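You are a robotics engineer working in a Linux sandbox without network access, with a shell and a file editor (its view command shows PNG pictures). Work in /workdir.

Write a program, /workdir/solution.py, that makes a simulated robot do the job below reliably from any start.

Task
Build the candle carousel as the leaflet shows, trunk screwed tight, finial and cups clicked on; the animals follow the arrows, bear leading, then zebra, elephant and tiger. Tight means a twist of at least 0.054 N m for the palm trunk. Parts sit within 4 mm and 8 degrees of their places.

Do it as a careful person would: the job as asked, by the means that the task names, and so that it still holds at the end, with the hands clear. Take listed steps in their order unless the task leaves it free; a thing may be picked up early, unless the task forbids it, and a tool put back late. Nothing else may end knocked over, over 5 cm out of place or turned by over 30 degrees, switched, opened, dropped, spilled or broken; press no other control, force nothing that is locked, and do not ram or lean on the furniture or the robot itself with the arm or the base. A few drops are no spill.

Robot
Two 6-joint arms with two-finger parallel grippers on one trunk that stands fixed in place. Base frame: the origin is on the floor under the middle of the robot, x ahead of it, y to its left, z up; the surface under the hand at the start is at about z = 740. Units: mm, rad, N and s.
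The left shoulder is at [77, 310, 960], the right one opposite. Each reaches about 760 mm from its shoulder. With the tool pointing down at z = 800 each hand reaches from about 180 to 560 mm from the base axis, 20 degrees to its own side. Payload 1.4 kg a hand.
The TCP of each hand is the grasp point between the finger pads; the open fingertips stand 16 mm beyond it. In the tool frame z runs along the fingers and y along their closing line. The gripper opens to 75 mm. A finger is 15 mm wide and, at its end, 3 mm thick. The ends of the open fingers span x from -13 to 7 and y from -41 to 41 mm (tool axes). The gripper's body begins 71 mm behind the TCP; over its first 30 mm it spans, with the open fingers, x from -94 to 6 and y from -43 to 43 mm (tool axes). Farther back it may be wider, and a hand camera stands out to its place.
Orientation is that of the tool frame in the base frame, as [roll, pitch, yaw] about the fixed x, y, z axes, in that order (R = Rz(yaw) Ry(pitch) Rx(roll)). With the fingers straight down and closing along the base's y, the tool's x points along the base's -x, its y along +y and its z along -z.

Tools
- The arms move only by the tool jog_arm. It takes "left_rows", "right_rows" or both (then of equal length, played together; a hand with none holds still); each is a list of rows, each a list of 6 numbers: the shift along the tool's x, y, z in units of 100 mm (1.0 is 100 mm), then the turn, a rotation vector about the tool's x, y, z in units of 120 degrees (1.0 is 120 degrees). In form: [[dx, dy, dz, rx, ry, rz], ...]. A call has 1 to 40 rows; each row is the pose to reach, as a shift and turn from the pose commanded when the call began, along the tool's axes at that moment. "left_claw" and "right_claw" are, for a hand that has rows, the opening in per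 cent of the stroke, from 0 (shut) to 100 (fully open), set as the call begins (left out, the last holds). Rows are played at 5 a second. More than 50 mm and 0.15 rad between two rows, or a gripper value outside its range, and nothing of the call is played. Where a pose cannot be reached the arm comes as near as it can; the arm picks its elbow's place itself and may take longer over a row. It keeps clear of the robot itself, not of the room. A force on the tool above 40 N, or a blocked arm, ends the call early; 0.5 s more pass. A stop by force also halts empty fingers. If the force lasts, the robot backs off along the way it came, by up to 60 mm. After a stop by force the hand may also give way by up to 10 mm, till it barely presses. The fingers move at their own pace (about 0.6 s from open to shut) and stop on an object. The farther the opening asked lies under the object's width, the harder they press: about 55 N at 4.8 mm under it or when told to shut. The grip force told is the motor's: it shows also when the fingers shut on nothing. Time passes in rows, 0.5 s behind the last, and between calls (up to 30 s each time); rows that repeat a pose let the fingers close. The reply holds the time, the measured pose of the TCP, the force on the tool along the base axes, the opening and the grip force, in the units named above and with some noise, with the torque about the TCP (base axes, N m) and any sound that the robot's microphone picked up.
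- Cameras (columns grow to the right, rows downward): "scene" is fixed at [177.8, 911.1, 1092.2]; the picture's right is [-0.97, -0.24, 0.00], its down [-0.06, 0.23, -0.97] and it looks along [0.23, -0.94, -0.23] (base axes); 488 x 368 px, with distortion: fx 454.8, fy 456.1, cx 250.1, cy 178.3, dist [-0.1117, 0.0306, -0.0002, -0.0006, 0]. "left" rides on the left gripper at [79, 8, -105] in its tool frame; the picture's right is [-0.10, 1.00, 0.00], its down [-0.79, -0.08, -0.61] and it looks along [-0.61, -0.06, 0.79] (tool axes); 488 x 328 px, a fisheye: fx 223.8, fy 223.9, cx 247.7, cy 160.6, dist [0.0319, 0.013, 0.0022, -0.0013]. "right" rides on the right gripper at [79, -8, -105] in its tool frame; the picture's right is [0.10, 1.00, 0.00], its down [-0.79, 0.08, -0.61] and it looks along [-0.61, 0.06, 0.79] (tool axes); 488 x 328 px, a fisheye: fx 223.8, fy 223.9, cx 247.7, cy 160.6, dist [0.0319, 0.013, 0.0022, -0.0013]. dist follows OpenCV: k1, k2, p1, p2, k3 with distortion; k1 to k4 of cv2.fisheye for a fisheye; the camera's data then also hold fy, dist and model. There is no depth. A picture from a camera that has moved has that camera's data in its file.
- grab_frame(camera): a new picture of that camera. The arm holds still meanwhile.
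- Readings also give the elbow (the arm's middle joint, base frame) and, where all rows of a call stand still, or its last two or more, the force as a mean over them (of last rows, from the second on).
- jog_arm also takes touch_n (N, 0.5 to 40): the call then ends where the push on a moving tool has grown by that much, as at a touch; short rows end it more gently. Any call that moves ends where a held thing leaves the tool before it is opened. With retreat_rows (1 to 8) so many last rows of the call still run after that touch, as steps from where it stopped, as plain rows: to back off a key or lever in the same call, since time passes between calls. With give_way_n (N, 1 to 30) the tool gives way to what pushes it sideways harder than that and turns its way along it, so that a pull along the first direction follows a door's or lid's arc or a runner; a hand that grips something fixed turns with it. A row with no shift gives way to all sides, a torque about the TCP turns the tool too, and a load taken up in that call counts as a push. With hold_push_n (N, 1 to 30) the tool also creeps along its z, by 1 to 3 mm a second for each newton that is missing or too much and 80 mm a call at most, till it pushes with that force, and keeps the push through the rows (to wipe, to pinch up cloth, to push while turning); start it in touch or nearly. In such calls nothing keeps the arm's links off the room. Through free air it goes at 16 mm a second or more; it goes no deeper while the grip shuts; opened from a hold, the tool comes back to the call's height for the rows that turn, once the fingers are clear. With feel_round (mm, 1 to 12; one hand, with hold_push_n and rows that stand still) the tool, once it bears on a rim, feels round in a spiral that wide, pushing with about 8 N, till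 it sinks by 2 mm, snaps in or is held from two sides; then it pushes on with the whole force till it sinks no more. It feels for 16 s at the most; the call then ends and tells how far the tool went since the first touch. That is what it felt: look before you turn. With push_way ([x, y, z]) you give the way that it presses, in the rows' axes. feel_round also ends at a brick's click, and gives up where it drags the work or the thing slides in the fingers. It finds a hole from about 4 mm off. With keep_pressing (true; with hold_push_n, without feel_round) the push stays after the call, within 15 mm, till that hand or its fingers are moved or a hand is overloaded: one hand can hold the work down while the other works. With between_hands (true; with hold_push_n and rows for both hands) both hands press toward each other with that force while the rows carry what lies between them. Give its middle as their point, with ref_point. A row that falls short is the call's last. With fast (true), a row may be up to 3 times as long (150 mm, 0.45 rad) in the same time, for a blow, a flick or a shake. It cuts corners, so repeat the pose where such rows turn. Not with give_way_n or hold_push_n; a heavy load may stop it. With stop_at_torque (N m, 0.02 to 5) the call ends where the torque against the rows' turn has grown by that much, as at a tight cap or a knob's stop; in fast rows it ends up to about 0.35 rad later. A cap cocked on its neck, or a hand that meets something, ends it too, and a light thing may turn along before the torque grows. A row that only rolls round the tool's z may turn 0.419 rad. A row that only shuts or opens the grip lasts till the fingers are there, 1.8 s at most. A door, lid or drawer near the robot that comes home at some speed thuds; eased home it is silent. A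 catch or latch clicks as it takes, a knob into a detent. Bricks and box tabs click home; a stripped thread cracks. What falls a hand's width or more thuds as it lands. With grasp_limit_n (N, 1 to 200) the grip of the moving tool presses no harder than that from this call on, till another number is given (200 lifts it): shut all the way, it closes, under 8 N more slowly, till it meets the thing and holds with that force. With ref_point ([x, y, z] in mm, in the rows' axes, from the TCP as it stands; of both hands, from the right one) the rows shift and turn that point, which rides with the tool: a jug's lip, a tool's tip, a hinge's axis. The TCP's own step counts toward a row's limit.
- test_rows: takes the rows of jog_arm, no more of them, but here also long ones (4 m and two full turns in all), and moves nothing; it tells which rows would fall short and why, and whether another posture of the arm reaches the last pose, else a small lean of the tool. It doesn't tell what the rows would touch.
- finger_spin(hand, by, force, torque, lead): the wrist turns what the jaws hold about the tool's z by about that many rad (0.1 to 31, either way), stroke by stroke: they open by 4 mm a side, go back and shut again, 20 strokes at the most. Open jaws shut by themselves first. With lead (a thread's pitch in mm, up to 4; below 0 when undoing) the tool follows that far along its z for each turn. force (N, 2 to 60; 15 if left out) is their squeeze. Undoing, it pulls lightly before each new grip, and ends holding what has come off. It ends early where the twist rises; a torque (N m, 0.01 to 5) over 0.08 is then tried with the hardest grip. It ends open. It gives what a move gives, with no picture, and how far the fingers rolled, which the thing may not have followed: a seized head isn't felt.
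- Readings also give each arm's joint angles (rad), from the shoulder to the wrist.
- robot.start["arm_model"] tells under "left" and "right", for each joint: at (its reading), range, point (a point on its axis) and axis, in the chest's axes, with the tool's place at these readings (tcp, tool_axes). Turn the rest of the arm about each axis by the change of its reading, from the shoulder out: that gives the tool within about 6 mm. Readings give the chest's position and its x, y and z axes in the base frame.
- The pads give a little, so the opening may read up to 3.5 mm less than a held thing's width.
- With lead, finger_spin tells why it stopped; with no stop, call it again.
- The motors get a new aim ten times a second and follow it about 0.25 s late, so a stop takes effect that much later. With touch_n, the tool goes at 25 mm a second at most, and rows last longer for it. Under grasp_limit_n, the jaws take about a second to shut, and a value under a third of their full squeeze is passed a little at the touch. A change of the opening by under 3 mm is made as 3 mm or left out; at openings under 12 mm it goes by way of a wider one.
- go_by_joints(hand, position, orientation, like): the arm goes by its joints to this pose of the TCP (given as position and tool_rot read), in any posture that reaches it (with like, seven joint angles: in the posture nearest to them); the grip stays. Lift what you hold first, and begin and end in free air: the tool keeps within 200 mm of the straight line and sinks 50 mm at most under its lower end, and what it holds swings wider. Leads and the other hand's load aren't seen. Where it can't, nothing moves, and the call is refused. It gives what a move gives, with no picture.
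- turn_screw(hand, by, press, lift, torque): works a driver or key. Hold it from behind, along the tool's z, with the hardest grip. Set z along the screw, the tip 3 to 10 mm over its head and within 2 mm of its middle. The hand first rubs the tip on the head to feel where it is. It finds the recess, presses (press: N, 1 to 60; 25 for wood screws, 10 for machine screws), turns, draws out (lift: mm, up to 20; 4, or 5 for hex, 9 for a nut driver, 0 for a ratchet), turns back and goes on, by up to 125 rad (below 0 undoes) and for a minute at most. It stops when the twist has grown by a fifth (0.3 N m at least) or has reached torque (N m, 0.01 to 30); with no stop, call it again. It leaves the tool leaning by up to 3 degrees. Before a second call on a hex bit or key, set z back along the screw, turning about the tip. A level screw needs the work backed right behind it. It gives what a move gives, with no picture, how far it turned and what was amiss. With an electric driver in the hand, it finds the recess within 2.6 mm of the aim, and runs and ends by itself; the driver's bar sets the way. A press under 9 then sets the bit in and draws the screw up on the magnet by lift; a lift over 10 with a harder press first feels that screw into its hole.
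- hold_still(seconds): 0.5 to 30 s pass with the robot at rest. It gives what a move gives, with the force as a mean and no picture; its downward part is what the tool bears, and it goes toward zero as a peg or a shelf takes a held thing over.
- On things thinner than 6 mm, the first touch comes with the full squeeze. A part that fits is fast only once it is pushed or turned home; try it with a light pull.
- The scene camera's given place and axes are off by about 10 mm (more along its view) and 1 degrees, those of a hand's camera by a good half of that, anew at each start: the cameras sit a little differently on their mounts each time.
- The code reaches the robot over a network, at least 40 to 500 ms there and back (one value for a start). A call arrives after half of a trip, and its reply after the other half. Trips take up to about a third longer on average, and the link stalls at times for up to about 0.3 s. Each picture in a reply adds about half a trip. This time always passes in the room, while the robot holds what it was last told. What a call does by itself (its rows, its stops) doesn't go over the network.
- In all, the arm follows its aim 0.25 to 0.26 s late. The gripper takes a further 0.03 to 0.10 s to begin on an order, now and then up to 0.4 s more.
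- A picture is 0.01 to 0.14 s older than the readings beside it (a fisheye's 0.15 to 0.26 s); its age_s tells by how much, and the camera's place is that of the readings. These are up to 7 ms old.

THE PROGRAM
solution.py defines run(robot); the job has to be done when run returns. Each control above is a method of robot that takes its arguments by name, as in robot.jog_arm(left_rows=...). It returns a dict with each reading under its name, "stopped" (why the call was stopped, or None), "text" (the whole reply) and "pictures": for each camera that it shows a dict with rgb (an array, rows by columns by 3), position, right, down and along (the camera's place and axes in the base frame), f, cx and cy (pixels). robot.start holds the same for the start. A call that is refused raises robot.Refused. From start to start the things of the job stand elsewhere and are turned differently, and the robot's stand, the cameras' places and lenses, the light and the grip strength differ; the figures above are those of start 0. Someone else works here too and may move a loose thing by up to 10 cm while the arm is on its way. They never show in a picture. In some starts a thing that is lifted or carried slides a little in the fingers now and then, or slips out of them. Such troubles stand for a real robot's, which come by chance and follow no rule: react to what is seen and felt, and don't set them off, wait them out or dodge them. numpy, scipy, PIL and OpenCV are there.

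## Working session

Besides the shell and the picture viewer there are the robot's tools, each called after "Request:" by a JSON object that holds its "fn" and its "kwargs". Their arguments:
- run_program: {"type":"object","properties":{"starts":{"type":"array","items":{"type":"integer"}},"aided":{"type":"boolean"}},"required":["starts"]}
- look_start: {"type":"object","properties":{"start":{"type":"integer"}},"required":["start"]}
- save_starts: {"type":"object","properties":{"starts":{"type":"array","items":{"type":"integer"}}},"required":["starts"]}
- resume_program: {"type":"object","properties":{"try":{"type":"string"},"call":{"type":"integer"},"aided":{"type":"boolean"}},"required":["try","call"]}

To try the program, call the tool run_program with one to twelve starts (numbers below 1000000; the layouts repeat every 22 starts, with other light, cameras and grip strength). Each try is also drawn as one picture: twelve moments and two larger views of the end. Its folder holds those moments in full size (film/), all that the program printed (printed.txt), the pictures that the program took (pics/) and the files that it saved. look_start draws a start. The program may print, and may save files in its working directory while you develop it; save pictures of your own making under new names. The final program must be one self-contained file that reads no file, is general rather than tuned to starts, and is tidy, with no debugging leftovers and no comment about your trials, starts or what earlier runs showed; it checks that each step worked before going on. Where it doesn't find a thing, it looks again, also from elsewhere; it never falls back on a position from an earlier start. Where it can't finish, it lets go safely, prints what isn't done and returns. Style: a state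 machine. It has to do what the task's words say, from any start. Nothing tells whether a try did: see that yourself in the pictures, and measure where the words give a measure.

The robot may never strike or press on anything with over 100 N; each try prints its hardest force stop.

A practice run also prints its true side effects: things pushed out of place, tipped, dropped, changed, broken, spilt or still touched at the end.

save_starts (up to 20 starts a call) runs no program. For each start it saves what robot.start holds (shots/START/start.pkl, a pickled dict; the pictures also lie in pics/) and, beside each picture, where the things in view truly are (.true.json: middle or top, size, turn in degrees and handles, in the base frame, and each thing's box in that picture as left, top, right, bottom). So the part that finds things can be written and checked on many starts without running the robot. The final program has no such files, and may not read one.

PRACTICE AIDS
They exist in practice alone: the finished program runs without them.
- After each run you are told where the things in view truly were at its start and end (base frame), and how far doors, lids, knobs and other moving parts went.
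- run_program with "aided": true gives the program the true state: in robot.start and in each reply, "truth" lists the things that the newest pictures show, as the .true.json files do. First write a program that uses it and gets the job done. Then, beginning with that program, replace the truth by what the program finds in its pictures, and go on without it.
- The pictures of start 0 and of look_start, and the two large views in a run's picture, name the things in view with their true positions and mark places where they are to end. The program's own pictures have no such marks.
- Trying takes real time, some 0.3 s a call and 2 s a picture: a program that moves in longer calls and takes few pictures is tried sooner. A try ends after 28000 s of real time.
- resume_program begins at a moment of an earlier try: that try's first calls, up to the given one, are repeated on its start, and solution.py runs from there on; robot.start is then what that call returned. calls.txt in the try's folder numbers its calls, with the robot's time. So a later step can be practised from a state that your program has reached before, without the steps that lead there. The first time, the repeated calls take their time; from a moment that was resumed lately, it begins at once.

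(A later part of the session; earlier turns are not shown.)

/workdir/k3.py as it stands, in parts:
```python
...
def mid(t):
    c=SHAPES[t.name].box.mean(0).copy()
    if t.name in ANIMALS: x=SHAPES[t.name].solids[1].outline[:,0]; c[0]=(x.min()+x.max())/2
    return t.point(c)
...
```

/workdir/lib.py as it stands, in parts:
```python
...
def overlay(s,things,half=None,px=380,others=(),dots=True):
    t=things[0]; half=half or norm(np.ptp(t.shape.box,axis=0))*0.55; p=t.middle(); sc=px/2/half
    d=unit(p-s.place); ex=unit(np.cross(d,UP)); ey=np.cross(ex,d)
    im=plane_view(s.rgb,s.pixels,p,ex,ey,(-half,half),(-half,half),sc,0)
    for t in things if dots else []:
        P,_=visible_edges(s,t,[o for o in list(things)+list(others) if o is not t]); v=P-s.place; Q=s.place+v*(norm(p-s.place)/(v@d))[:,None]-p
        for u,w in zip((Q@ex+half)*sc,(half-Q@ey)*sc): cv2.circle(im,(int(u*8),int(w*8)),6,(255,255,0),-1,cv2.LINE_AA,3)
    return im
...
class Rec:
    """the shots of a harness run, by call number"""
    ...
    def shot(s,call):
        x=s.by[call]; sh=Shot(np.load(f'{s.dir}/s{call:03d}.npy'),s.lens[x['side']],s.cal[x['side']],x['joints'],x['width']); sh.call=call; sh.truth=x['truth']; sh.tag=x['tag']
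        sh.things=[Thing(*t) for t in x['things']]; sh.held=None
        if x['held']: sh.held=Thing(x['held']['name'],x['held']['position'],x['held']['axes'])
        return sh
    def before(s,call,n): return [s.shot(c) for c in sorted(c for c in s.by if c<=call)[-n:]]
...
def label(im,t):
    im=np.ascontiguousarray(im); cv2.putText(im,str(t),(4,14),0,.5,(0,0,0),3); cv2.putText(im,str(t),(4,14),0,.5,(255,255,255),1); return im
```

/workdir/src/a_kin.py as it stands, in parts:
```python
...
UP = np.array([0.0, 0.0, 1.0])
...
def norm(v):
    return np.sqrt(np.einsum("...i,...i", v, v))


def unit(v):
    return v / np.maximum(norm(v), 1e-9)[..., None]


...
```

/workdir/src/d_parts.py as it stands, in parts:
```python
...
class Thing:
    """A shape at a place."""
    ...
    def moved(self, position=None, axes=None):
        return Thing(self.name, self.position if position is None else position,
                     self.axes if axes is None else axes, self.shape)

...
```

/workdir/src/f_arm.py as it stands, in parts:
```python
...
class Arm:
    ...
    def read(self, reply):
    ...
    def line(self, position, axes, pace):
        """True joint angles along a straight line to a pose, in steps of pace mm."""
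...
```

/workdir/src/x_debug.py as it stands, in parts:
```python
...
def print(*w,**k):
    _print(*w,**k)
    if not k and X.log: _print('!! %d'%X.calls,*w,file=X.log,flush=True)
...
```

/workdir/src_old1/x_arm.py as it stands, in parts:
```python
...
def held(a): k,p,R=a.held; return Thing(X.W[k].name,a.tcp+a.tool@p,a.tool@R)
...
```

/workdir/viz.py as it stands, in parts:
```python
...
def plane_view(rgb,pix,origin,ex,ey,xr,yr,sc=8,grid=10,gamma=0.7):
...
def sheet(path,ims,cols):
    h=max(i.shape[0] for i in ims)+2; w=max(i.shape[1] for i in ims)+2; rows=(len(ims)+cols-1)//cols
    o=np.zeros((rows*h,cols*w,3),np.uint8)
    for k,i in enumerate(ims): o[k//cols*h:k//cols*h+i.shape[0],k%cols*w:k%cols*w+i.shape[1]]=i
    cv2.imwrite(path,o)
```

View /workdir/v/a.png

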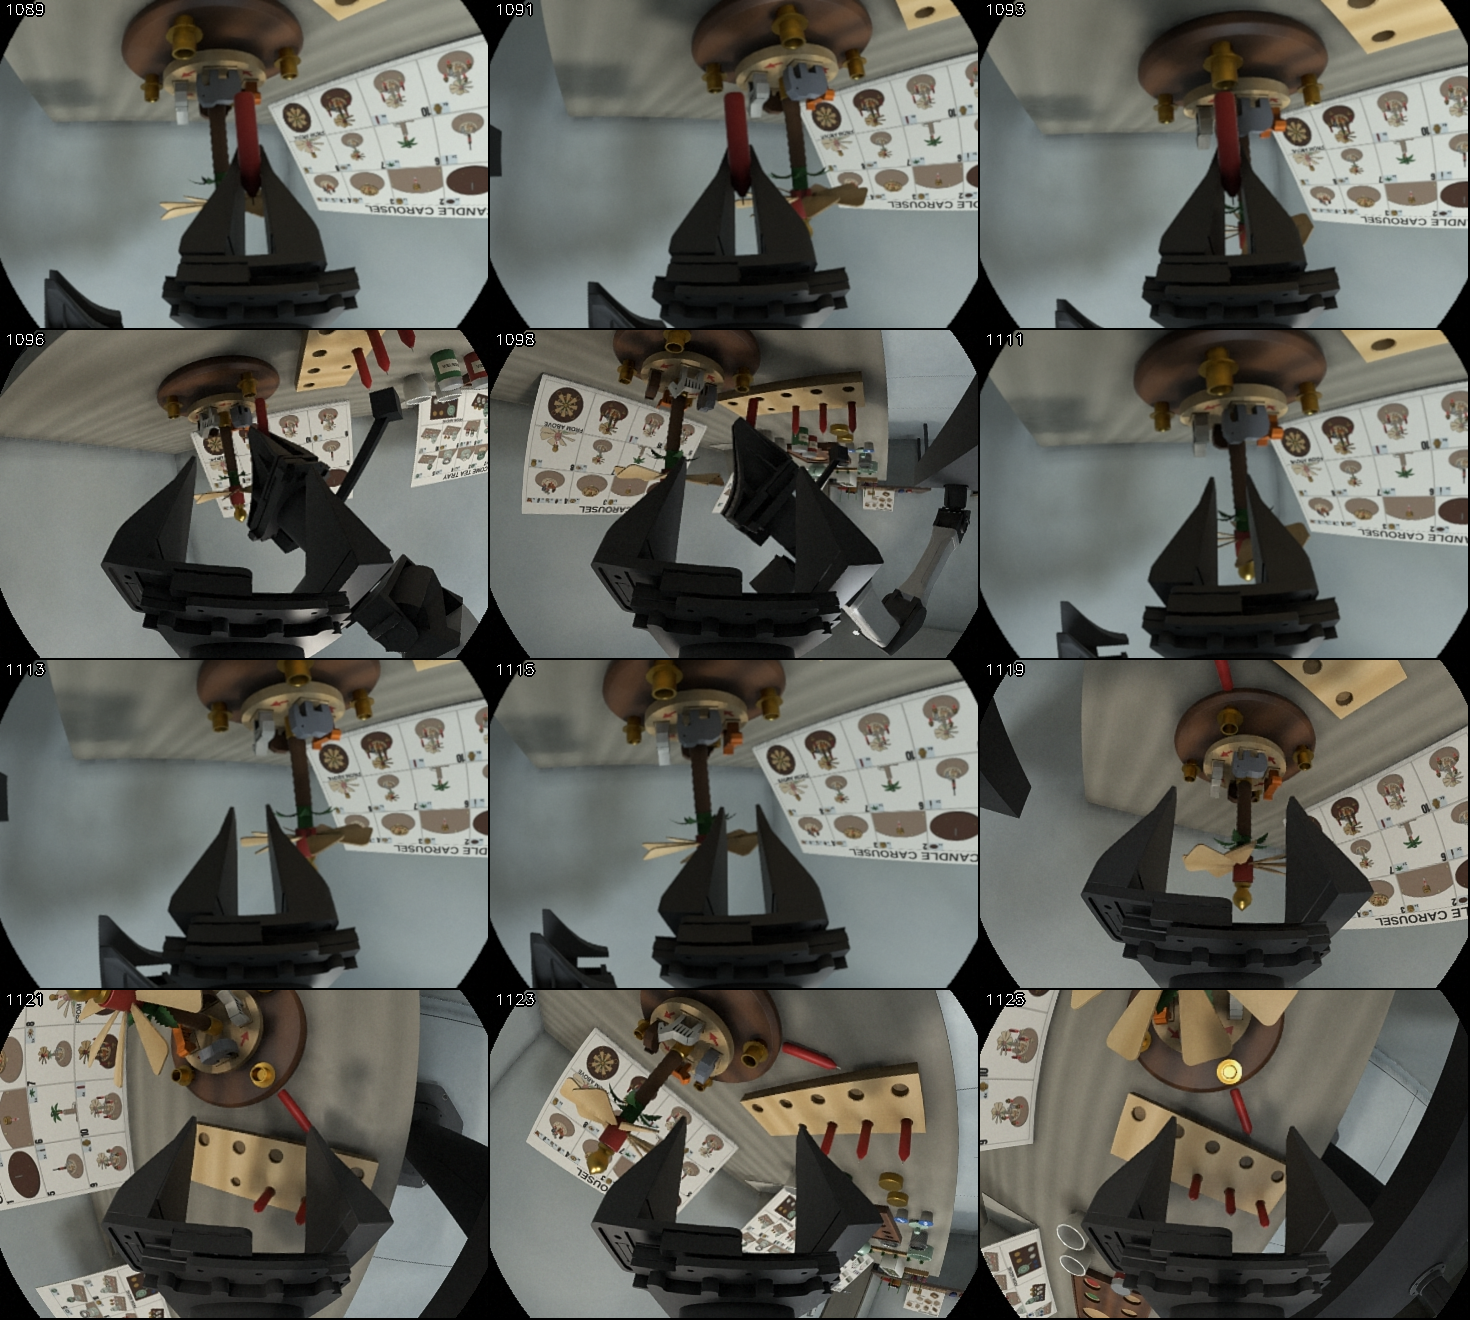

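```bash
cd /workdir; export OMP_NUM_THREADS=1; cat > k5.py <<'E'
from k3 import *
# believed (as logged at the next shot) vs. truth
R=Rec(sys.argv[1])
L=open(R.dir+'/log.txt').read().split('\n')
for l in L:
    w=l.split()
    if len(w)>2 and (w[1] in('peck','aligned','watched') or w[1:3]==['in','hand'] and 'views 0' not in l): print(l[:170])
E
python3 k5.py 052_start79 | grep -v watched; cat src/e_fit.py
```

```text
  89 aligned left [-1.1  0.4 -1. ] 0.58 106.04
  89 aligned left [-1.9  1.  -0.4] 0.68 167.55
  89 in hand 18.60 [ 1.2  0.4 -2.4] [-0.3  1.2  0.2] 0.86 views 2 total [ 0.4  0.9 -2.7] 1.79
  95 peck collar 9/41 [0. 0. 0.] [0.5 0.3 3. ] to [ 0.6  0.4 -8.4] [ 1.7  0.8 -0.5] IN
  130 aligned left [0.2 1.7 0.7] 0.67 123.52
  130 aligned left [-0.9  2.1  0.4] 0.59 132.36
  130 in hand 18.90 [-0.7  0.3  0.9] [-0.1  0.  -0.1] 0.79 views 2 total [-1.   0.7  0.7] 0.08
  136 peck turntable 37/25 [0. 0. 0.] [-0.4 -1.2  4. ] to [-0.3 -0.  -8.4] [ 0.6 -0.8  0.1] IN
  169 aligned left [ 0.4  0.2 -1.1] 0.74 149.38
  169 aligned left [0.5 1.9 0.1] 0.75 135.99
  169 in hand 11.50 [ 0.6  0.1 -1.5] [ 0.2  0.2 -0.4] 0.69 views 2 total [-0.9  0.9 -1.1] -2.34
  175 peck bear 56/17 [0. 0. 0.] [-0.1  0.2  2.9] to [ 0.6  0.4 -6.7] [0.  0.2 2.2] IN
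  210 aligned left [ 0.7 -0.1 -0.9] 0.73 131.33
  210 aligned left [ 1.5  0.8 -0.4] 0.78 150.22
  210 in hand 11.50 [ 0.5  0.3 -0.6] [-0.  -0.1 -0.2] 0.68 views 2 total [ 0.4  1.  -0.8] -0.53
  216 peck zebra -35/9 [0. 0. 0.] [-1.2 -0.2  3.1] to [-1.3 -0.2 -0.3] [-1.  -0.8  3.5] MISS
  229 aligned left [ 0.6 -1.4 -0.9] 0.69 142.51
  229 aligned left [-0.6 -1.1 -0.3] 0.78 152.39
  229 in hand 11.50 [ 0.1  0.1 -0.5] [ 0.2 -0.1 -0.3] 0.71 views 2 total [ 0.4  1.1 -1.3] -0.63
  233 peck zebra -35/9 [0. 0. 0.] [-0.3  0.   3.6] to [ 0.3  0.1 -6.5] [3.5 0.  4.8] IN
  260 in hand 38.70 [0.  0.1 0.2] [1.2 1.9 0.9] 0.63 views 1 total [-0.7  0.7 -0.4] 2.72
  292 aligned left [-0.3  0.1 -0. ] 0.76 133.45
  292 aligned left [ 0.1  0.8 -0.1] 0.76 148.58
  292 in hand 11.50 [ 0.9  0.3 -1.4] [-0.3 -1.2 -0.6] 0.71 views 2 total [ 1.2  1.1 -2. ] -0.82
  298 peck elephant 54/4 [0. 0. 0.] [-1.3 -1.5  3.7] to [ 0.1 -0.2 -6.5] [0.  1.7 3.2] IN
  333 aligned left [ 0.7  0.9 -1.4] 0.79 139.16
  333 aligned left [ 0.9  1.3 -0.2] 0.69 105.47
  333 in hand 11.50 [-0.4  0.   0.3] [ 0.7 -1.5 -0.4] 0.70 views 2 total [ 0.1  0.6 -0.5] -0.38
  337 peck tiger -35/34 [0. 0. 0.] [-0.6 -0.   2.8] to [ 0.5 -0.1 -6.4] [-0.8  0.3  2.1] IN
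  372 aligned left [-0.3  0.7 -2.1] 0.67 112.11
  372 aligned left [ 0.9  0.7 -0.7] 0.64 102.96
  372 in hand 16.60 [-1.3  0.8  3.7] [-0.2 -6.3  0.8] 0.74 views 2 total [0.8 0.2 0.2] 0.19
  376 peck trunk 13/45 [0. 0. 0.] [-0.1  0.1  2.9] to [ 0.6  1.2 -2. ] [-1.3 -2.4  3.2] MISS
  389 aligned left [-0.   0.7 -1.3] 0.72 118.80
  389 aligned left [ 1.   0.3 -0.8] 0.70 101.15
  389 in hand 16.60 [0.1 0.2 0.6] [ 0.3 -0.5  0.6] 0.78 views 2 total [0.9 0.4 0.8] -0.34
  395 peck trunk 16/44 [0. 0. 0.] [0.7 0.5 4.1] to [ 0.1 -0.8 -6.7] [-0.1 -1.  -0.3] IN
  539 aligned left [ 0.8  4.7 -0.3] 0.72 75.96
  539 aligned left [-1.9  2.8 -0.2] 0.64 69.63
  539 in hand 14.70 [-0.4  0.3  0. ] [-0.1  0.7 -0.3] 0.73 views 2 total [-1.4  1.1 -0.4] 0.55
  545 peck crown 10/20 [0. 0. 0.] [ 0.1 -0.   2.3] to [-0.1 -1.  -9.7] [ 1.1  0.1 -0.4] IN
  598 aligned left [ 0.   1.7 -0.5] 0.72 33.58
  598 aligned left [-0.8  2.6 -0.4] 0.66 49.91
  598 in hand 19.80 [-0.4  0.5  1.6] [0.2 0.1 0.3] 0.68 views 2 total [0.  0.8 1.8] 0.39
  601 peck fan 10/25 [0. 0. 0.] [-0.2  0.2  2.1] to [  0.1  -0.3 -10.4] [-1.3  0.5  0.6] IN
  633 in hand 18.90 [ 0.   0.4 -1.1] [0.4 3.5 0.8] 0.76 views 1 total [-0.7  0.8 -2.2] 6.44
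  663 aligned right [-0.9 -1.3  0.9] 0.81 49.27
  663 aligned right [ 1.3 -3.2  1.7] 0.83 42.80
  663 in hand 18.90 [ 0.8  0.2 -1.4] [-0.1 -2.7  0.3] 0.71 views 2 total [ 0.7  0.2 -0.2] 1.22
  667 peck finial -50/86 [0. 0. 0.] [-0.2 -0.5  3. ] to [-0.3 -0.2 -6.7] [-0.1  1.5  0.2] IN
  727 aligned right [-1.2 -1.  -0.3] 0.79 121.72
  727 aligned right [ 0.8 -0.7  0.8] 0.70 66.90
  727 in hand 16.30 [ 3.   0.4 -2.9] [-0.4  4.   0.9] 0.72 views 2 total [ 3.8  0.7 -3.2] 5.17
  733 peck cup -49/60 [0. 0. 0.] [0.2 0.2 2.8] to [ 1.1 -1.6 -1.3] [-3.1  3.5  4.5] MISS
  746 aligned right [ 0.6 -0.1  0.6] 0.76 121.76
  746 aligned right [1.7 0.4 1.8] 0.72 125.52
  746 in hand 15.70 [-0.6 -0.4 -0.7] [ 0.3  0.8 -0.5] 0.72 views 2 total [ 3.2  0.3 -3.9] 5.95
  752 peck cup -20/60 [0. 0. 0.] [ 0.7 -0.3  3.4] to [ 0.6  0.2 -1.2] [-3.2  2.9  4.5] MISS
  765 aligned right [-0.7  0.1  0.5] 0.67 130.14
  765 aligned right [1.7 0.8 1.5] 0.60 139.30
  765 in hand 15.70 [ 0.8  0.1 -1.2] [-0.1  2.1  0.2] 0.70 views 2 total [ 3.9  0.4 -5. ] 8.01
  768 peck cup -20/63 [1. 0. 0.] [ 0.1 -0.2  2.9] to [ 3.2 -5.6  1.2] [-0.3  0.5 -0.9] MISS
  781 aligned right [-0.6  1.1  0.5] 0.83 94.28
  781 aligned right [0.2 0.3 0.1] 0.75 119.73
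  781 in hand 15.70 [0.5 0.6 0. ] [-0.8 -0.2  1.5] 0.71 views 2 total [ 4.5  1.1 -5. ] 7.76
  785 peck cup -20/62 [-1.   0.9  0. ] [ 0.  -0.2  2. ] to [-0.6 -0.3 -7.2] [0.4 0.  0.6] IN
  843 aligned left [-1.2  0.1  0.1] 0.69 109.43
  843 aligned left [-1.7  0.5 -0.6] 0.58 105.78
  843 in hand 16.00 [ 0.  -0.3 -1.3] [ 0.6  0.4 -0.7] 0.73 views 2 total [-1.3  0.2 -1.5] -0.91
  849 peck cup 39/54 [0. 0. 0.] [-0.2 -0.9  3.9] to [ 0.8  0.1 -7.2] [-0.5 -1.   0.3] IN
  902 in hand 15.70 [-0.2  0.3 -0.1] [-0.3  0.1  0.3] 0.75 views 1 total [-0.3  0.6 -1.2] 2.70
  935 aligned left [-1.   1.6 -0.1] 0.58 82.93
  935 aligned left [ 1.5 -5.2  3.6] 0.61 110.10
  935 in hand 16.30 [ 0.4  0.8 -1.7] [ 0.1 -2.8  0.1] 0.70 views 2 total [-0.1  1.2 -2.8] -3.42
  941 peck cup 120/-33 [0. 0. 0.] [-1.6  0.4  0.8] to [ 0.5 -0.  -5. ] [ 0.4 -0.6  1.8] IN
  998 aligned left [-0.  -1.3  0.1] 0.53 69.76
  998 aligned left [-2.3 -1.7 -0.1] 0.75 76.97
  998 in hand 16.30 [-0.2  0.6  0.6] [-1.4 -0.7 -0.7] 0.66 views 2 total [0.7 1.5 0.8] -0.20
  1004 peck cup -101/-25 [0. 0. 0.] [-1.6  0.9  2. ] to [-2.   0.7 -0.7] [-1.8 -0.4  2.7] MISS
  1017 aligned left [-0.2 -1.7  0.1] 0.53 68.25
  1017 aligned left [0.1 1.4 0.2] 0.68 112.81
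  1017 in hand 16.00 [ 0.5 -0.  -0.3] [0. 1. 0.] 0.74 views 2 total [1.1 1.4 0.5] 0.77
  1023 peck cup -101/-24 [0. 0. 0.] [-0.4 -0.8  4. ] to [ 1.3  1.6 -0.9] [-2.8 -0.2  4. ] MISS
  1036 aligned left [ 0.3 -0.8  0. ] 0.49 68.81
  1036 aligned left [-0.9 -3.2  0.6] 0.70 73.27
  1036 in hand 16.00 [-0.3 -0.7 -0.7] [ 1.5 -1.5  0.8] 0.73 views 2 total [ 0.8  0.7 -0.2] -0.74
  1042 peck cup -99/-26 [1. 0. 0.] [-1.8  0.4  0.6] to [ 0.  -0.4 -6.4] [-1.1 -0.5 -0.1] IN
  1100 aligned right [-2.1 -1.   1.5] 0.73 56.50
  1100 aligned right [ 1.3  0.6 -1.4] 0.78 62.54
  1100 in hand 10.60 [ 0.4  0.1 -1.2] [-0.1  4.3  0.3] 0.72 views 2 total [-5.9 -0.7  2.4] 0.41
  1106 peck candle -49/55 [0. 0. 0.] [-0.8  0.3  1.3] to [ -0.8   0.5 -11.7] [-0.9  0.4  0.1] IN

# -------------------------------------------- fitting shapes to the pictures

TONES = np.array([[0.35, 0.45, 0.2], [1.3, -1.3, 0], [0.0, 1.0, -1.0]], np.float32)   # lightness and two hues
SAMPLE = 0.5                                                                          # pixels
SPREAD = np.random.default_rng(0).normal(size=(1200, 6))


def sample(image, pixels):
    pixels = pixels.astype(np.float32)
    flat = cv2.remap(image, pixels[..., 0].reshape(len(pixels), -1), pixels[..., 1].reshape(len(pixels), -1),
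                     cv2.INTER_LINEAR, borderMode=cv2.BORDER_REPLICATE)
    return flat.reshape(pixels.shape[:-1] + image.shape[2:])


def in_view(shot, points):
    """Which points lie inside the picture and are not behind the hand."""
    pixels = np.round(shot.pixels(points)).astype(int)
    inside = ((pixels > 2) & (pixels < shot.lens.size - 3)).all(-1)
    pixels = np.clip(pixels, 0, shot.lens.size - 1)
    in_hand = (points - shot.tcp) @ shot.tool
    before_fingers = (norm(in_hand) < 70) & ((np.abs(in_hand[..., 1]) < shot.width / 2 + 1.5) | (in_hand[..., 0] > FINGER_FRONT))
    return inside & (~shot.covered[pixels[..., 1], pixels[..., 0]] | before_fingers)


def unhidden(place, points, things):
    """Which points none of the things hides from a camera's place."""
    seen, ways = np.ones(len(points), bool), unit(place - points)
    for thing in things:
        offsets = thing.middle() - points
        aside = offsets - ways * np.clip((offsets * ways).sum(1), 0, SIGHT_STEPS[-1])[:, None]
        rows = np.flatnonzero(seen & (norm(aside) < norm(np.ptp(thing.shape.box, axis=0)) / 2))
        if len(rows):
            seen[rows] = ~thing.hides(points[rows], ways[rows])
    return seen


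def visible_edges(shot, thing, others):
    """The middles and runs of the bits of a thing's edges that a picture shows."""
    edges = thing.shape.edges
    to_camera = (shot.place - thing.position) @ thing.axes - edges[:, 0]
    facing = np.einsum("nki,ni->nk", edges[:, 2:], to_camera) > 0
    edges = edges[(facing[:, 0] != facing[:, 1]) | (facing[:, 0] & thing.shape.sharp)]
    points = thing.point(edges[:, 0])
    keep = in_view(shot, points)
    stride = keep.sum() // 260 + 1
    edges, points = edges[keep][::stride] @ thing.axes.T, points[keep][::stride]
    keep = unhidden(shot.place, points + 0.3 * unit(edges[:, 2] + edges[:, 3]), [thing] + others)
    return points[keep], stride * edges[keep, 1]


class Trace:
    """How sharply a picture changes on short lines across the edges that a thing would show there."""

    def __init__(self, shot, points, runs, pivot, reach):
        sight = points.mean(0) - shot.place
        self.wobble = shot.doubt + (0.2 + 0.002 * norm(sight)) ** 2 * np.eye(3) + 0.012 ** 2 * np.outer(sight, sight)
        pixels = shot.pixels(points)
        run = shot.pixels(points + runs / 2) - shot.pixels(points - runs / 2)
        along = unit(run)
        self.across = along[:, ::-1] * [1, -1]
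        self.weights = np.minimum(norm(run), 3.0) / 3
        shifts = np.stack([((shot.pixels(points + 0.1 * e) - pixels) * self.across).sum(1) for e in np.eye(3)], 1) * 10
        self.slopes = np.hstack([shifts, np.cross(points - pivot, shifts)])
        self.offsets = np.arange(-reach, reach + SAMPLE / 2, SAMPLE)
        lines = pixels[:, None] + self.across[:, None] * self.offsets[:, None]
        colour = sum(sample(shot.rgb, lines + k * along[:, None]).astype(np.float32) for k in (-1, 0, 1)) / 3
        change = norm(ndimage.gaussian_filter1d(np.log(colour + 25) @ TONES.T, 1.3, axis=1, order=1)) / SAMPLE
        self.strength = change / (change + 0.07)
        self.strength[sample(shot.covered.view(np.uint8), lines) > shot.covered.view(np.uint8)[
            tuple(np.round(pixels[:, ::-1]).astype(int).T)][:, None]] = 0.2
        middle = self.strength[:, 1:-1]
        rise, fall = middle - self.strength[:, :-2], middle - self.strength[:, 2:]
        clarity = ((rise > 0) & (fall >= 0)) * np.clip(middle - 0.15, 0, 0.45) / 0.45
        peaks = np.arange(len(middle))[:, None], np.argsort(-clarity, axis=1)[:, :int(reach / 3) + 2]
        self.clarity, rise, fall = clarity[peaks], rise[peaks], fall[peaks]
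        self.places = self.offsets[peaks[1] + 1] + SAMPLE / 2 * np.clip((rise - fall) / np.maximum(rise + fall, 1e-6), -1, 1)

    def scores(self, steps, blur):
        """How well the edges would lie after each of some small moves."""
        table = ndimage.gaussian_filter1d(self.strength, blur / SAMPLE, axis=1)
        table -= ndimage.gaussian_filter1d(self.strength, (2 * blur + 1.5) / SAMPLE, axis=1)
        rows = np.arange(len(table))[::2]
        index = (steps @ self.slopes[rows].T / SAMPLE).astype(np.float32) + np.float32(len(self.offsets) / 2)
        return table.take(index.clip(0, len(self.offsets) - 1).astype(np.int32) + rows * len(self.offsets)) @ self.weights[rows]

    def nearest(self, step, width):
        """For each line the offset of the edge nearest to where a move puts it, and how clear that edge is."""
        merit = self.clarity * np.exp(-0.5 * ((self.places - (self.slopes @ step)[:, None]) / width) ** 2)
        best = np.arange(len(merit)), merit.argmax(1)
        return self.places[best], merit[best]

    def equations(self, step, width):
        """Normal equations for the move, from the edges nearest to where a move puts them."""
        offsets, merit = self.nearest(step, width)
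        weighted = self.slopes.T * merit * self.weights / 0.6 ** 2
        return weighted @ self.slopes, weighted @ offsets


def refine(traces, step, stiffness, total):
    """Pulls a move onto the edges, each picture being allowed to sit a little off; gives merit, move and stiffness."""
    own = np.zeros((len(traces), 6))
    for width in (1.5, 1.0, 0.8):
        normals, targets = map(np.array, zip(*(t.equations(step + o, width) for t, o in zip(traces, own))))
        give = np.linalg.inv(normals[:, :3, :3] + np.linalg.inv([t.wobble for t in traces]))
        ease = normals[:, :, :3] @ give
        normal = (normals - ease @ normals[:, :3]).sum(0) + stiffness
        step = np.linalg.solve(normal, (targets - np.matvec(ease, targets[:, :3])).sum(0) - stiffness @ total)
        own[:, :3] = np.matvec(give, targets[:, :3] - normals[:, :3] @ step)
    return sum(t.nearest(step + o, 0.8)[1] @ t.weights for t, o in zip(traces, own)), step, normal


def doubt(shift, turn_z=0.0, rise=None, tilt=0.0):
    """A covariance of a pose: shifts in mm, turns in rad."""
    return np.diag([shift, shift, shift if rise is None else rise, tilt, tilt, turn_z]) ** 2 + 1e-10 * np.eye(6)


def fit(thing, shots, prior, others=(), pivot=None):
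    """The pose near a thing's own that suits the pictures best.

    The result carries its covariance and its match: the share of its edges that the pictures bear out.
    """
    pivot = thing.middle() if pivot is None else pivot
    root, stiffness = np.linalg.cholesky(prior), np.linalg.inv(prior)
    total, posed = np.zeros(6), thing.moved()
    posed.match, posed.evidence, posed.covariance = 0.0, 0.0, prior
    for search in (1.0, 0.25, 0.0):
        centre = pivot + total[:3]
        traces = []
        for shot in shots:
            points, runs = visible_edges(shot, posed, list(others))
            if len(points) >= 8:
                scale = shot.lens.focal[0] / norm(points - shot.place).min()
                swing = np.sqrt(prior.diagonal()[:3].max() + prior.diagonal()[3:].max() * norm(points - centre).max() ** 2)
                traces.append(Trace(shot, points, runs, centre, np.ceil(4 + min(2.5 * search * swing * scale, 26))))
        if not traces:
            return posed
        starts = [np.zeros(6)]
        if search:
            steps = search * SPREAD[:int(search * len(SPREAD))] @ root.T
            lines = np.vstack([t.slopes for t in traces])
            apart = lines.T @ lines / len(lines)
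            scores = sum(t.scores(steps, np.clip(search * np.sqrt(np.trace(apart @ prior)) / 5, 0.4, 1.5)) for t in traces)
            for _ in range(5 if search == 1 else 2):
                starts.append(steps[np.argmax(scores)])
                scores[((steps - starts[-1]) @ apart * (steps - starts[-1])).sum(1) < 1.5] = -np.inf
        merit, step, normal = max((refine(traces, start, stiffness, total) for start in starts),
                                  key=lambda r: r[0] * (1 - 0.01 * (total + r[1]) @ stiffness @ (total + r[1])))
        total += step
        posed = thing.moved(pivot + total[:3] + turn(total[3:]) @ (thing.position - pivot), turn(total[3:]) @ thing.axes)
        posed.evidence = sum(t.weights.sum() for t in traces)
        posed.match, posed.covariance = merit / posed.evidence, np.linalg.inv(normal)
    return posed


def best_fit(guesses, shots, others=(), pivot=None):
    """Fits poses, each with its doubt; a later one has to suit clearly better to be taken."""
    best = None
    for pose, prior in guesses:
        seen = fit(pose, shots, prior, others, pivot)
        if best is None or seen.match > best.match + 0.05:
            best = seen
    return best
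```

```bash
cd /workdir; export OMP_NUM_THREADS=1; python3 - <<'E'
from k3 import *
R=Rec('052_start79')
S=R.before(1080,3)+R.before(1098,6)
for s in S:
    print(s.call,s.side,[(t['name'],t['centre']) for t in s.truth if 'cup' in t['name'] or 'base' in t['name']], s.held.position if s.held else None, mid(s.held) if s.held else '')
print([t for t in S[-1].truth if 'thin red' in t['name']][-1])
ims=[]
for s in S[:3]:
    t=min([t for t in s.things if t.name=='candle'],key=lambda t:norm(t.position-s.tcp)); t=t.moved(np.array([465.1,-24.8,748.2]))
    ims.append(label(overlay(s,[t],half=50,px=400),s.call))
for s in S[3:]:
    t=min([t for t in s.things if t.name=='cup'],key=lambda t:norm((t.position-s.held.position)[:2]))
    ims.append(label(overlay(s,[s.held,t],half=70,px=400),s.call))
sheet('v/a.png',ims,3)
print(R.cal['left'].values, R.cal['right'].values)
E
```

```text
1076 left [('carousel base', [482.0, -214.0, 770.0]), ('candle cup', [427.0, -160.0, 773.0])] None 
1078 left [('carousel base', [482.0, -214.0, 770.0]), ('candle cup', [427.0, -160.0, 773.0])] None 
1080 left [('carousel base', [482.0, -214.0, 770.0]), ('candle cup', [427.0, -160.0, 773.0])] None 
1087 left [('carousel base', [482.0, -214.0, 770.0]), ('candle cup', [427.0, -160.0, 773.0])] [464.94 -25.44 775.48] [464.83 -25.35 806.48]
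1089 left [('carousel base', [482.0, -214.0, 770.0]), ('candle cup', [427.0, -160.0, 773.0])] [ 455.33 -134.41  833.4 ] [ 455.25 -134.34  864.4 ]
1091 left [('carousel base', [482.0, -214.0, 770.0]), ('candle cup', [427.0, -160.0, 773.0])] [ 388.35 -189.45  831.14] [ 388.35 -189.55  862.14]
1093 left [('carousel base', [482.0, -214.0, 770.0]), ('candle cup', [427.0, -160.0, 773.0])] [ 420.91 -161.12  802.62] [ 420.88 -161.27  833.62]
1096 right [('carousel base', [482.0, -214.0, 770.0]), ('candle cup', [427.0, -160.0, 773.0])] [ 421.83 -160.38  802.64] [ 421.8  -160.53  833.64]
1098 right [('carousel base', [482.0, -214.0, 770.0]), ('candle cup', [427.0, -160.0, 773.0])] [ 421.65 -160.13  801.49] [ 421.66 -160.32  832.49]
{'name': 'thin red candle', 'centre': [417.0, -149.0, 831.0], 'size': [13.0, 13.0, 62.0], 'yaw': 107.0, 'tilt': 4, 'foot_top_z': [799.0, 862.0]}
[-0.    0.01 -0.   -0.03  0.01  0.03 -0.08 -2.79 -7.26  0.01  0.01 -0.   -2.53  0.04  2.9   0.   -0.01] [ 0.    0.01 -0.    0.01 -0.02  0.03 -2.45  5.49 -4.24  0.   -0.   -0.   -2.51 -1.04  1.06  0.   -0.02]
```

View /workdir/v/a.png

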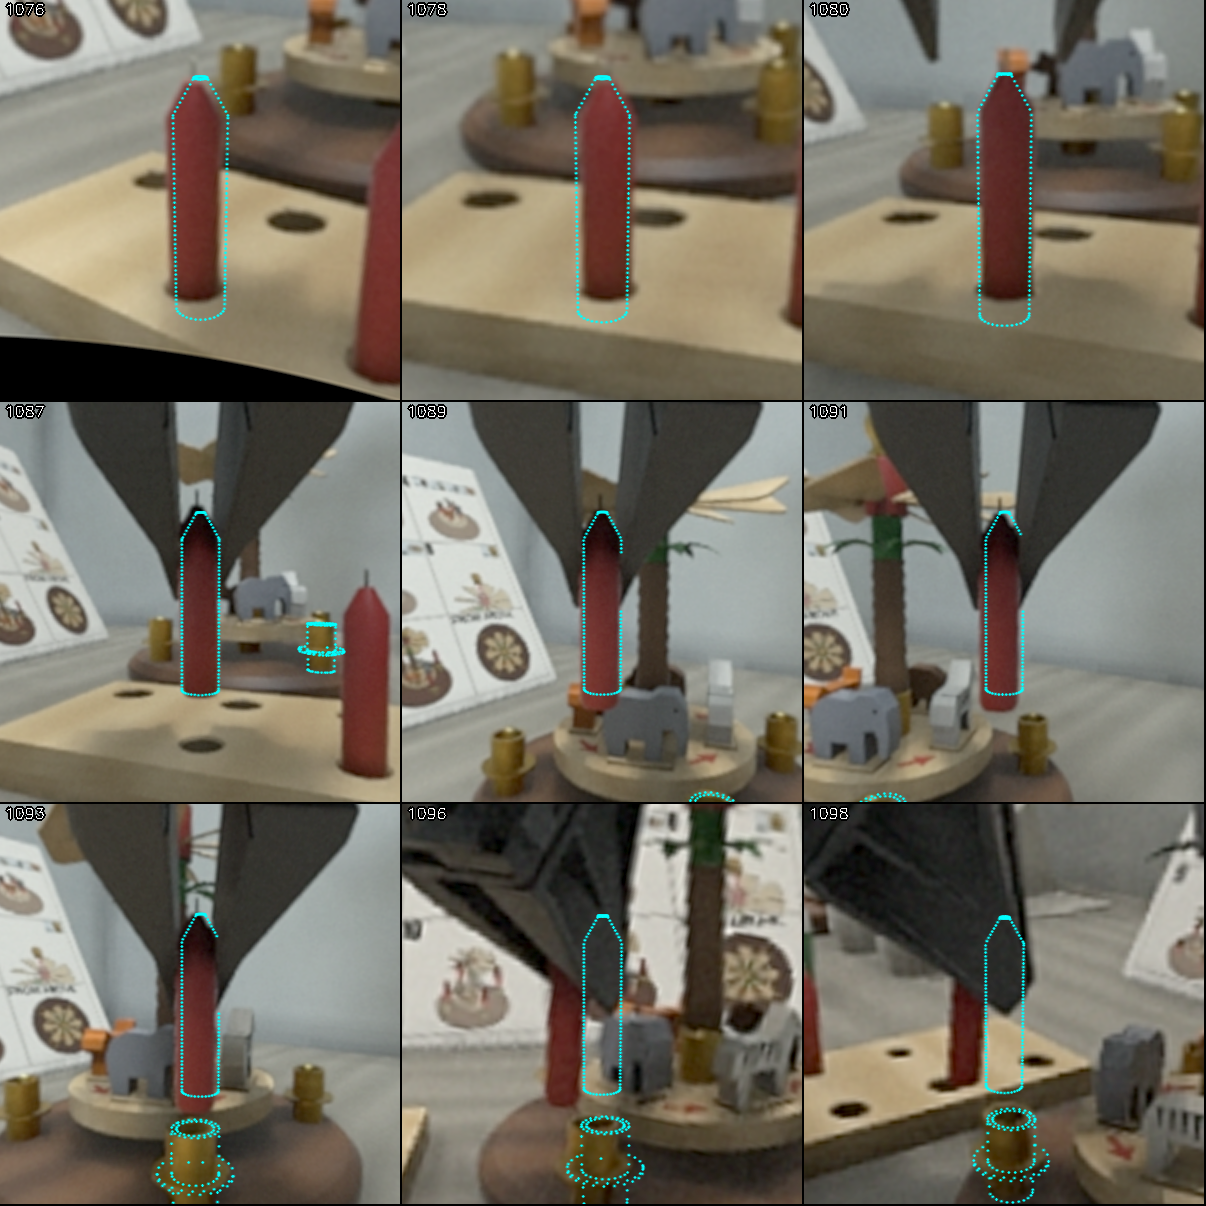

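```bash
cd /workdir; cat src/d_parts.py | sed -n 1,244p
```

```text
# ------------------------------------------------------------------ shapes

SIGHT_STEPS = np.cumsum(np.r_[1.0, np.geomspace(0.9, 11, 24)])   # where a line of sight is tried for what hides a point


class Solid:
    """An anticlockwise outline in x and z, spun round z or drawn out to both sides along y."""

    CELL, BORDER = 0.25, 24.0

    def __init__(self, outline, half_width=None, at=(0, 0, 0), plain=False):
        self.outline, self.half_width, self.at = np.array(outline, float), half_width, np.array(at, float)
        whole = self.outline
        if half_width is None and whole[:, 0].min() == 0:
            whole = np.where(whole[:, :1] == 0, whole - [3, 0], whole)
        self.low, self.high = whole.min(0) - self.BORDER, whole.max(0) + self.BORDER
        inside = np.zeros(np.ceil((self.high - self.low) / self.CELL).astype(int)[::-1] + 1, np.uint8)
        cv2.fillPoly(inside, [np.round((whole - self.low) / self.CELL * 16).astype(np.int32)], 1, shift=4)
        outer, inner = (cv2.distanceTransform(m, cv2.DIST_L2, cv2.DIST_MASK_PRECISE) for m in (1 - inside, inside))
        self.field = (outer - inner + inside) * self.CELL
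        self.edges = np.zeros((0, 4, 3)) if plain else self.spun_edges() if half_width is None else self.drawn_edges()
        self.edges[:, 0] += self.at
        reach = np.abs(self.outline[:, 0]).max()
        across = reach if half_width is None else half_width
        self.box = self.at + [[-reach, -across, self.outline[:, 1].min()], [reach, across, self.outline[:, 1].max()]]

    def skin(self, spacing):
        """Points spread over its surface."""
        points = []
        for start, run, _, _ in self.sides():
            for point in np.linspace(start, start + run, int(np.ceil(norm(run) / spacing)), endpoint=False):
                if self.half_width is None:
                    count = 4 * int(np.ceil(point[0] * np.pi / 2 / spacing)) or 1
                    points += list(rot_z(np.arange(count) * 2 * np.pi / count) @ point)
                else:
                    points += [point + [0, y, 0] for y in (-self.half_width, self.half_width)]
        return self.at + points

    def sides(self):
        """For each side of the outline: its start and run, its normal and that of the side before."""
        start = np.insert(self.outline, 1, 0, axis=1)
        run = np.roll(start, -1, 0) - start
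        normal = unit(np.cross(run, [0, 1, 0])) * -1
        return zip(start, run, normal, np.roll(normal, 1, 0))

    def spun_edges(self):
        """Bits of edge as rows of: middle, run, and the normals of the two faces that meet there."""
        count = int(np.clip(self.outline[:, 0].max() * 5, 24, 160))
        step = 2 * np.pi / count
        bits = []
        for start, run, normal, before in self.sides():
            if start[0] > 0:
                bits.append([start, [0, start[0] * step, 0], normal, before])
            if run[2] != 0 and start[0] + run[0] / 2 > 0:
                bits += [[p, r, rot_z(step / 2) @ normal, rot_z(-step / 2) @ normal] for p, r in cut(start, run)]
        return np.vstack([np.array(bits) @ rot_z(step * k).T for k in range(count)])

    def drawn_edges(self):
        out = np.array([0.0, 1.0, 0.0])
        bits = []
        for start, run, normal, before in self.sides():
            bits += [[p, r, normal, before] for p, r in cut(start - self.half_width * out, 2 * self.half_width * out)]
            for way in (out, -out):
                bits += [[p, r, normal, way] for p, r in cut(start + self.half_width * way, run)]
        return np.array(bits)

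    def distance(self, points):
        p = points - self.at
        flat = np.stack([np.hypot(p[:, 0], p[:, 1]) if self.half_width is None else p[:, 0], p[:, 2]], 1)
        near = np.clip(flat, self.low, self.high)
        column, row = ((near - self.low) / self.CELL + 0.5).astype(int).T
        distance = self.field[row, column] + norm(flat - near)
        if self.half_width is None:
            return distance
        beside = np.abs(p[:, 1]) - self.half_width
        return np.where(np.minimum(distance, beside) > 0, np.hypot(distance, beside), np.maximum(distance, beside))


def cut(start, run):
    """A straight line in bits, each as its middle and its run."""
    count = int(np.clip(np.ceil(norm(run) / 1.3), 1, 50))
    return [(start + run * (k + 0.5) / count, run / count) for k in range(count)]


def drawing(corners, z):
    """The edges of a closed figure on a level face."""
    start = np.insert(np.array(corners, float), 2, z, axis=1)
    return np.array([[p, r, UP, UP] for a, b in zip(start, np.roll(start, -1, 0)) for p, r in cut(a, b - a)])


def rod(radius, top, bottom=0.0, **rest):
    return Solid([(0, bottom), (radius, bottom), (radius, top), (0, top)], **rest)


def tube(radius, bore, top):
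    return Solid([(bore, 0), (radius, 0), (radius, top), (bore, top)])


def pin(radius, top, bottom, bevel, **rest):
    return Solid([(0, bottom), (radius, bottom), (radius, top - bevel), (radius - bevel, top), (0, top)], **rest)


def block(length, width, height, **rest):
    return Solid([(-length / 2, 0), (length / 2, 0), (length / 2, height), (-length / 2, height)], width / 2, **rest)


def vanes(count, half_rim, tilt):
    """The rims of thin vanes round the z axis, from half of one rim as radius, half width and height."""
    radius, across, height = np.vstack([half_rim, np.multiply(half_rim, [1, -1, 1])[::-1]]).T
    rim = np.stack([radius, across * np.cos(tilt), height + across * np.sin(tilt)], 1)
    return rim @ rot_z(np.arange(count) * 2 * np.pi / count).mT


class Shape:
    """Solids, drawn figures and thin sheets that make up a part; its origin is the middle of its underside.

    Its bulk is room that it takes up without filling it.
    """

    def __init__(self, *solids, figures=(), sheets=np.zeros((0, 3, 3)), bulk=()):
        self.solids, self.opaque, self.sheets = solids + bulk, solids, sheets
        rims = [[[p, r, UP, -UP] for a, b in zip(rim, rim[1:]) for p, r in cut(a, b - a)] for rim in sheets]
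        self.edges = np.vstack([s.edges for s in solids] + list(figures) + rims)
        bend = (self.edges[:, 2] * self.edges[:, 3]).sum(1)
        self.sharp = (bend < 0.8) | (np.arange(len(bend)) >= sum(len(s.edges) for s in solids))
        self.box = np.array([np.min([s.box[0] for s in self.solids], 0), np.max([s.box[1] for s in self.solids], 0)])
        self.height = self.box[1, 2]
        self.skins = [s.skin(6 + norm(np.ptp(self.box, axis=0)) / 25) for s in self.solids]
        self.skin = np.vstack(self.skins)

    def distance(self, points):
        return np.min([s.distance(points) for s in self.solids], 0)

    def hides(self, points, ways):
        """Which points it hides from a camera that lies these ways from them."""
        sight = points[:, None] + ways[:, None] * SIGHT_STEPS[:, None]
        near = ((sight > self.box[0]) & (sight < self.box[1])).all(-1)
        near[near] = np.min([s.distance(sight[near]) for s in self.opaque], 0) < -0.2
        return near.any(1) | screened(self.sheets, points, ways)


def screened(sheets, points, ways):
    """Which of some rays meet a thin sheet."""
    middles = np.repeat(sheets.mean(1), sheets.shape[1], 0)
    a, b = (corners.reshape(-1, 3) - middles for corners in (sheets, np.roll(sheets, 1, 1)))
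    to_plane = np.linalg.inv(np.stack([a, b, np.cross(a, b)], -1) + 1e-6 * np.eye(3))
    starts, runs = (points - middles[:, None]) @ to_plane.mT, ways @ to_plane.mT
    lengths = -starts[..., 2] / (runs[..., 2] + 1e-12)
    u, v, _ = np.moveaxis(starts + lengths[..., None] * runs, -1, 0)
    return ((lengths > 2) & (u >= 0) & (v >= 0) & (u + v <= 1)).any(0)


def animal(outline):
    return Shape(block(30, 16, 8), Solid(outline, 6.0))


QUARTERS = np.arange(4) * np.pi / 2
BASE_TOP, STUD_RADIUS, STUD_TOP = 18.0, 78.0, 27.0
DISC_TOP, POCKET_FLOOR, POCKET_RADIUS, HUB_TOP = 11.0, 4.0, 36.0, 33.5
WOOD_TOP = 68.0
RACK_TOP, RACK_FLOOR = 18.0, 8.0
POCKET = np.array([[-8.3, -15.3], [8.3, -15.3], [8.3, 15.3], [-8.3, 15.3]]) + [POCKET_RADIUS, 0]

RACK_HOLES = np.array([[x, -25.0] for x in (-102.5, -52.5, -2.5, 47.5)])
CIRCLE = np.array([heading(a)[:2] for a in np.arange(20) * np.pi / 10])
LEAF = [(8.5, 2.9, 6.8), (13, 5.6, 9), (19, 6.8, 9.9), (27, 5.2, 8), (35.6, 0.3, 2.6)]
BLADE = [(11.5, 4.5, 9), (60.2, 14.7, 9), (64.3, 13.8, 9), (66, 11.2, 9)]

SHAPES = {
    "rack": Shape(block(249, 92, RACK_TOP), figures=[drawing(9.3 * CIRCLE + hole, RACK_TOP) for hole in RACK_HOLES]),
    "base": Shape(Solid([(0, 0), (98, 0), (98, 13), (93, BASE_TOP), (0, BASE_TOP)]), pin(3, 60, BASE_TOP, 1),
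                  *(pin(3, STUD_TOP, BASE_TOP, 0.8, at=STUD_RADIUS * heading(a + np.pi / 4)) for a in QUARTERS)),
    "collar": Shape(tube(10, 3.25, 16)),
    "turntable": Shape(rod(54, DISC_TOP), pin(10, HUB_TOP, DISC_TOP, 0.6), pin(3, 43, HUB_TOP, 0.8),
                       figures=[drawing(POCKET @ rot_z(a)[:2, :2].T, DISC_TOP) for a in QUARTERS]),
    "bear": animal([(-14.3, 8), (-5.5, 8), (-5, 15), (3, 15.5), (3.5, 8), (12, 8), (11.5, 20), (22, 23), (22.2, 25),
                    (20.5, 28.5), (16.5, 30), (15, 35), (12, 35.3), (10, 32.5), (4, 35.5), (-8, 34.8), (-15.3, 30.5),
                    (-16.5, 18.5)]),
    "zebra": animal([(-14, 8), (-8.8, 8), (-8, 21.2), (5.8, 21.2), (6.6, 8), (11.2, 8), (11.5, 24.2), (14.4, 34),
                     (19.6, 30.5), (22, 33.2), (12.2, 45.5), (4.7, 33), (-11, 33), (-13.8, 31), (-16.2, 26),
                     (-17.2, 19.3), (-14.3, 21.2)]),
    "elephant": animal([(-15, 8), (-7.2, 8), (-6.5, 17.3), (2.2, 17.2), (2.5, 8), (9.6, 8), (10, 23.2), (15.6, 24.2),
                        (17.4, 11.7), (21, 11.7), (22.2, 22.7), (20.5, 33.5), (15.2, 39.8), (8.4, 40.4), (3.5, 37.5),
                        (-8.2, 37.8), (-15, 33.5), (-17.4, 24.7)]),
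    "tiger": animal([(-13.5, 8), (-7.9, 8), (-6.9, 17.2), (6.7, 17.2), (7.7, 8), (13.3, 8), (13.4, 21.5), (19, 22.5),
                     (22, 25.5), (21.3, 29.5), (18, 32), (16.5, 34.5), (11, 29.5), (-12.5, 28.7), (-16, 27.8),
                     (-18.4, 35.6), (-20.7, 34.6), (-18.4, 25.3), (-14.5, 22.8)]),
    "trunk": Shape(rod(8.6, WOOD_TOP), pin(3, 130, WOOD_TOP, 1)),
    "crown": Shape(tube(8, 3.3, 22), sheets=vanes(6, LEAF, 0.0), bulk=(rod(36, 9, plain=True),)),
    "fan": Shape(tube(11, 3.3, 28), sheets=vanes(8, BLADE, 0.36), bulk=(rod(66, 13, plain=True),)),
    "finial": Shape(Solid([(3.2, 0), (9, 0), (9, 3), (6, 4.5), (6, 7), (8, 10), (9.7, 12.7), (10.2, 15.5), (9.7, 18.3),
                           (8, 21.2), (5.5, 23.4), (2.8, 25.2), (0, 27.5), (0, 10), (3.2, 10)])),
    "cup": Shape(Solid([(3.2, 0), (8.2, 0), (8.2, 11), (14, 12.5), (14, 13.7), (8.7, 12.8), (8.7, 30), (6.9, 30), (6.9, 14), (0, 14),
                        (0, 10), (3.2, 10)])),
    "candle": Shape(Solid([(0, 0), (6.5, 0), (6.5, 53), (1.5, 62), (0, 62)])),
}
MANNED_TURNTABLE = Shape(rod(54, DISC_TOP, plain=True), rod(46, 48, plain=True))
# On the trunk these two spin freely, so their vanes count as discs.
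SEATED_SHAPES = {"crown": Shape(*SHAPES["crown"].solids), "fan": Shape(*SHAPES["fan"].solids, pin(3, 38, 28, 1))}


class Thing:
    """A shape at a place."""

    def __init__(self, name, position, axes=np.eye(3), shape=None):
        self.name, self.position, self.axes = name, np.array(position, float), axes
        self.shape = shape or SHAPES[name]
        self.seat, self.fast, self.sought = None, False, False

    def point(self, local):
        return self.position + np.asarray(local, float) @ self.axes.T

    def middle(self):
        return self.point(self.shape.box.mean(0))

    def yaw(self):
        return bearing(self.axes[:, 0])

    def moved(self, position=None, axes=None):
        return Thing(self.name, self.position if position is None else position,
                     self.axes if axes is None else axes, self.shape)

    def take(self, other):
        """Adopts another's pose."""
        self.position, self.axes = other.position, other.axes

    def bounds(self):
        skin = self.axes @ self.shape.skin.T
        return self.position + skin.min(1) - 1, self.position + skin.max(1) + 1

    def hides(self, points, ways):
        return self.shape.hides((points - self.position) @ self.axes, ways @ self.axes)

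    def distance(self, points, limit):
        """How far each of some points lies outside it, up to the limit."""
        limit, near = np.broadcast_to(limit, len(points)), np.arange(len(points))
        low, high = self.bounds()
        for k in (2, 1, 0):
            near = near[np.abs(points[near, k] - (low[k] + high[k]) / 2) < (high[k] - low[k]) / 2 + limit[near]]
        distance = limit.astype(float)
        if len(near):
            distance[near] = np.minimum(self.shape.distance((points[near] - self.position) @ self.axes), limit[near])
        return distance
```

```bash
cd /workdir; export OMP_NUM_THREADS=1; cat viz.py | head -60; python3 - <<'E'
from k3 import *
R=Rec('052_start79')
ims=[]
for c,P in [(1076,[464,-17,748]),(1078,[464,-17,748]),(1080,[464,-17,748]),(1087,[465,-17,775]),(1087,[414,-13,748]),(1123,[414,-13,748])]:
    s=R.shot(c); t=Thing('candle',P)
    # rectified on the vertical plane through the axis
    d=unit((t.position-s.place)*[1,1,0]); ex=np.cross(d,UP)
    im=plane_view(s.rgb,s.pixels,t.position,ex,UP,(-14,14),(-6,74),10,0)
    im=np.ascontiguousarray(im)
    for z in range(0,71,10): cv2.line(im,(0,int((74-z)*10)),(25,int((74-z)*10)),(255,255,0)); cv2.putText(im,str(z),(26,int((74-z)*10)),0,.4,(255,255,0))
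    for x in (-6.5,6.5): im[::8,int((x+14)*10)]=(255,255,0)
    ims.append(label(im,c))
sheet('v/a.png',ims,6)
E
```

```text
import numpy as np, cv2
def plane_view(rgb,pix,origin,ex,ey,xr,yr,sc=8,grid=10,gamma=0.7):
    xs=np.arange(xr[0],xr[1],1/sc); ys=np.arange(yr[1],yr[0],-1/sc)
    P=np.asarray(origin,float)+xs[None,:,None]*np.asarray(ex,float)+ys[:,None,None]*np.asarray(ey,float)
    uv=pix(P).astype(np.float32)
    im=cv2.remap(np.ascontiguousarray(rgb[:,:,::-1]),uv[...,0],uv[...,1],cv2.INTER_CUBIC)
    im=(255*(im/255.)**gamma).astype(np.uint8)
    if grid:
        for x in np.arange(np.ceil(xr[0]/grid)*grid,xr[1],grid):
            u=int(round((x-xr[0])*sc)); im[::4,u]=(255,255,0); cv2.putText(im,'%g'%x,(u+2,im.shape[0]-4),0,0.4,(0,255,255))
        for y in np.arange(np.ceil(yr[0]/grid+1e-6)*grid,yr[1],grid):
            v=int(round((yr[1]-y)*sc)); im[v,::4]=(255,255,0); cv2.putText(im,'%g'%y,(2,v-2),0,0.4,(0,255,255))
    return im
def sheet(path,ims,cols):
    h=max(i.shape[0] for i in ims)+2; w=max(i.shape[1] for i in ims)+2; rows=(len(ims)+cols-1)//cols
    o=np.zeros((rows*h,cols*w,3),np.uint8)
    for k,i in enumerate(ims): o[k//cols*h:k//cols*h+i.shape[0],k%cols*w:k%cols*w+i.shape[1]]=i
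    cv2.imwrite(path,o)
```

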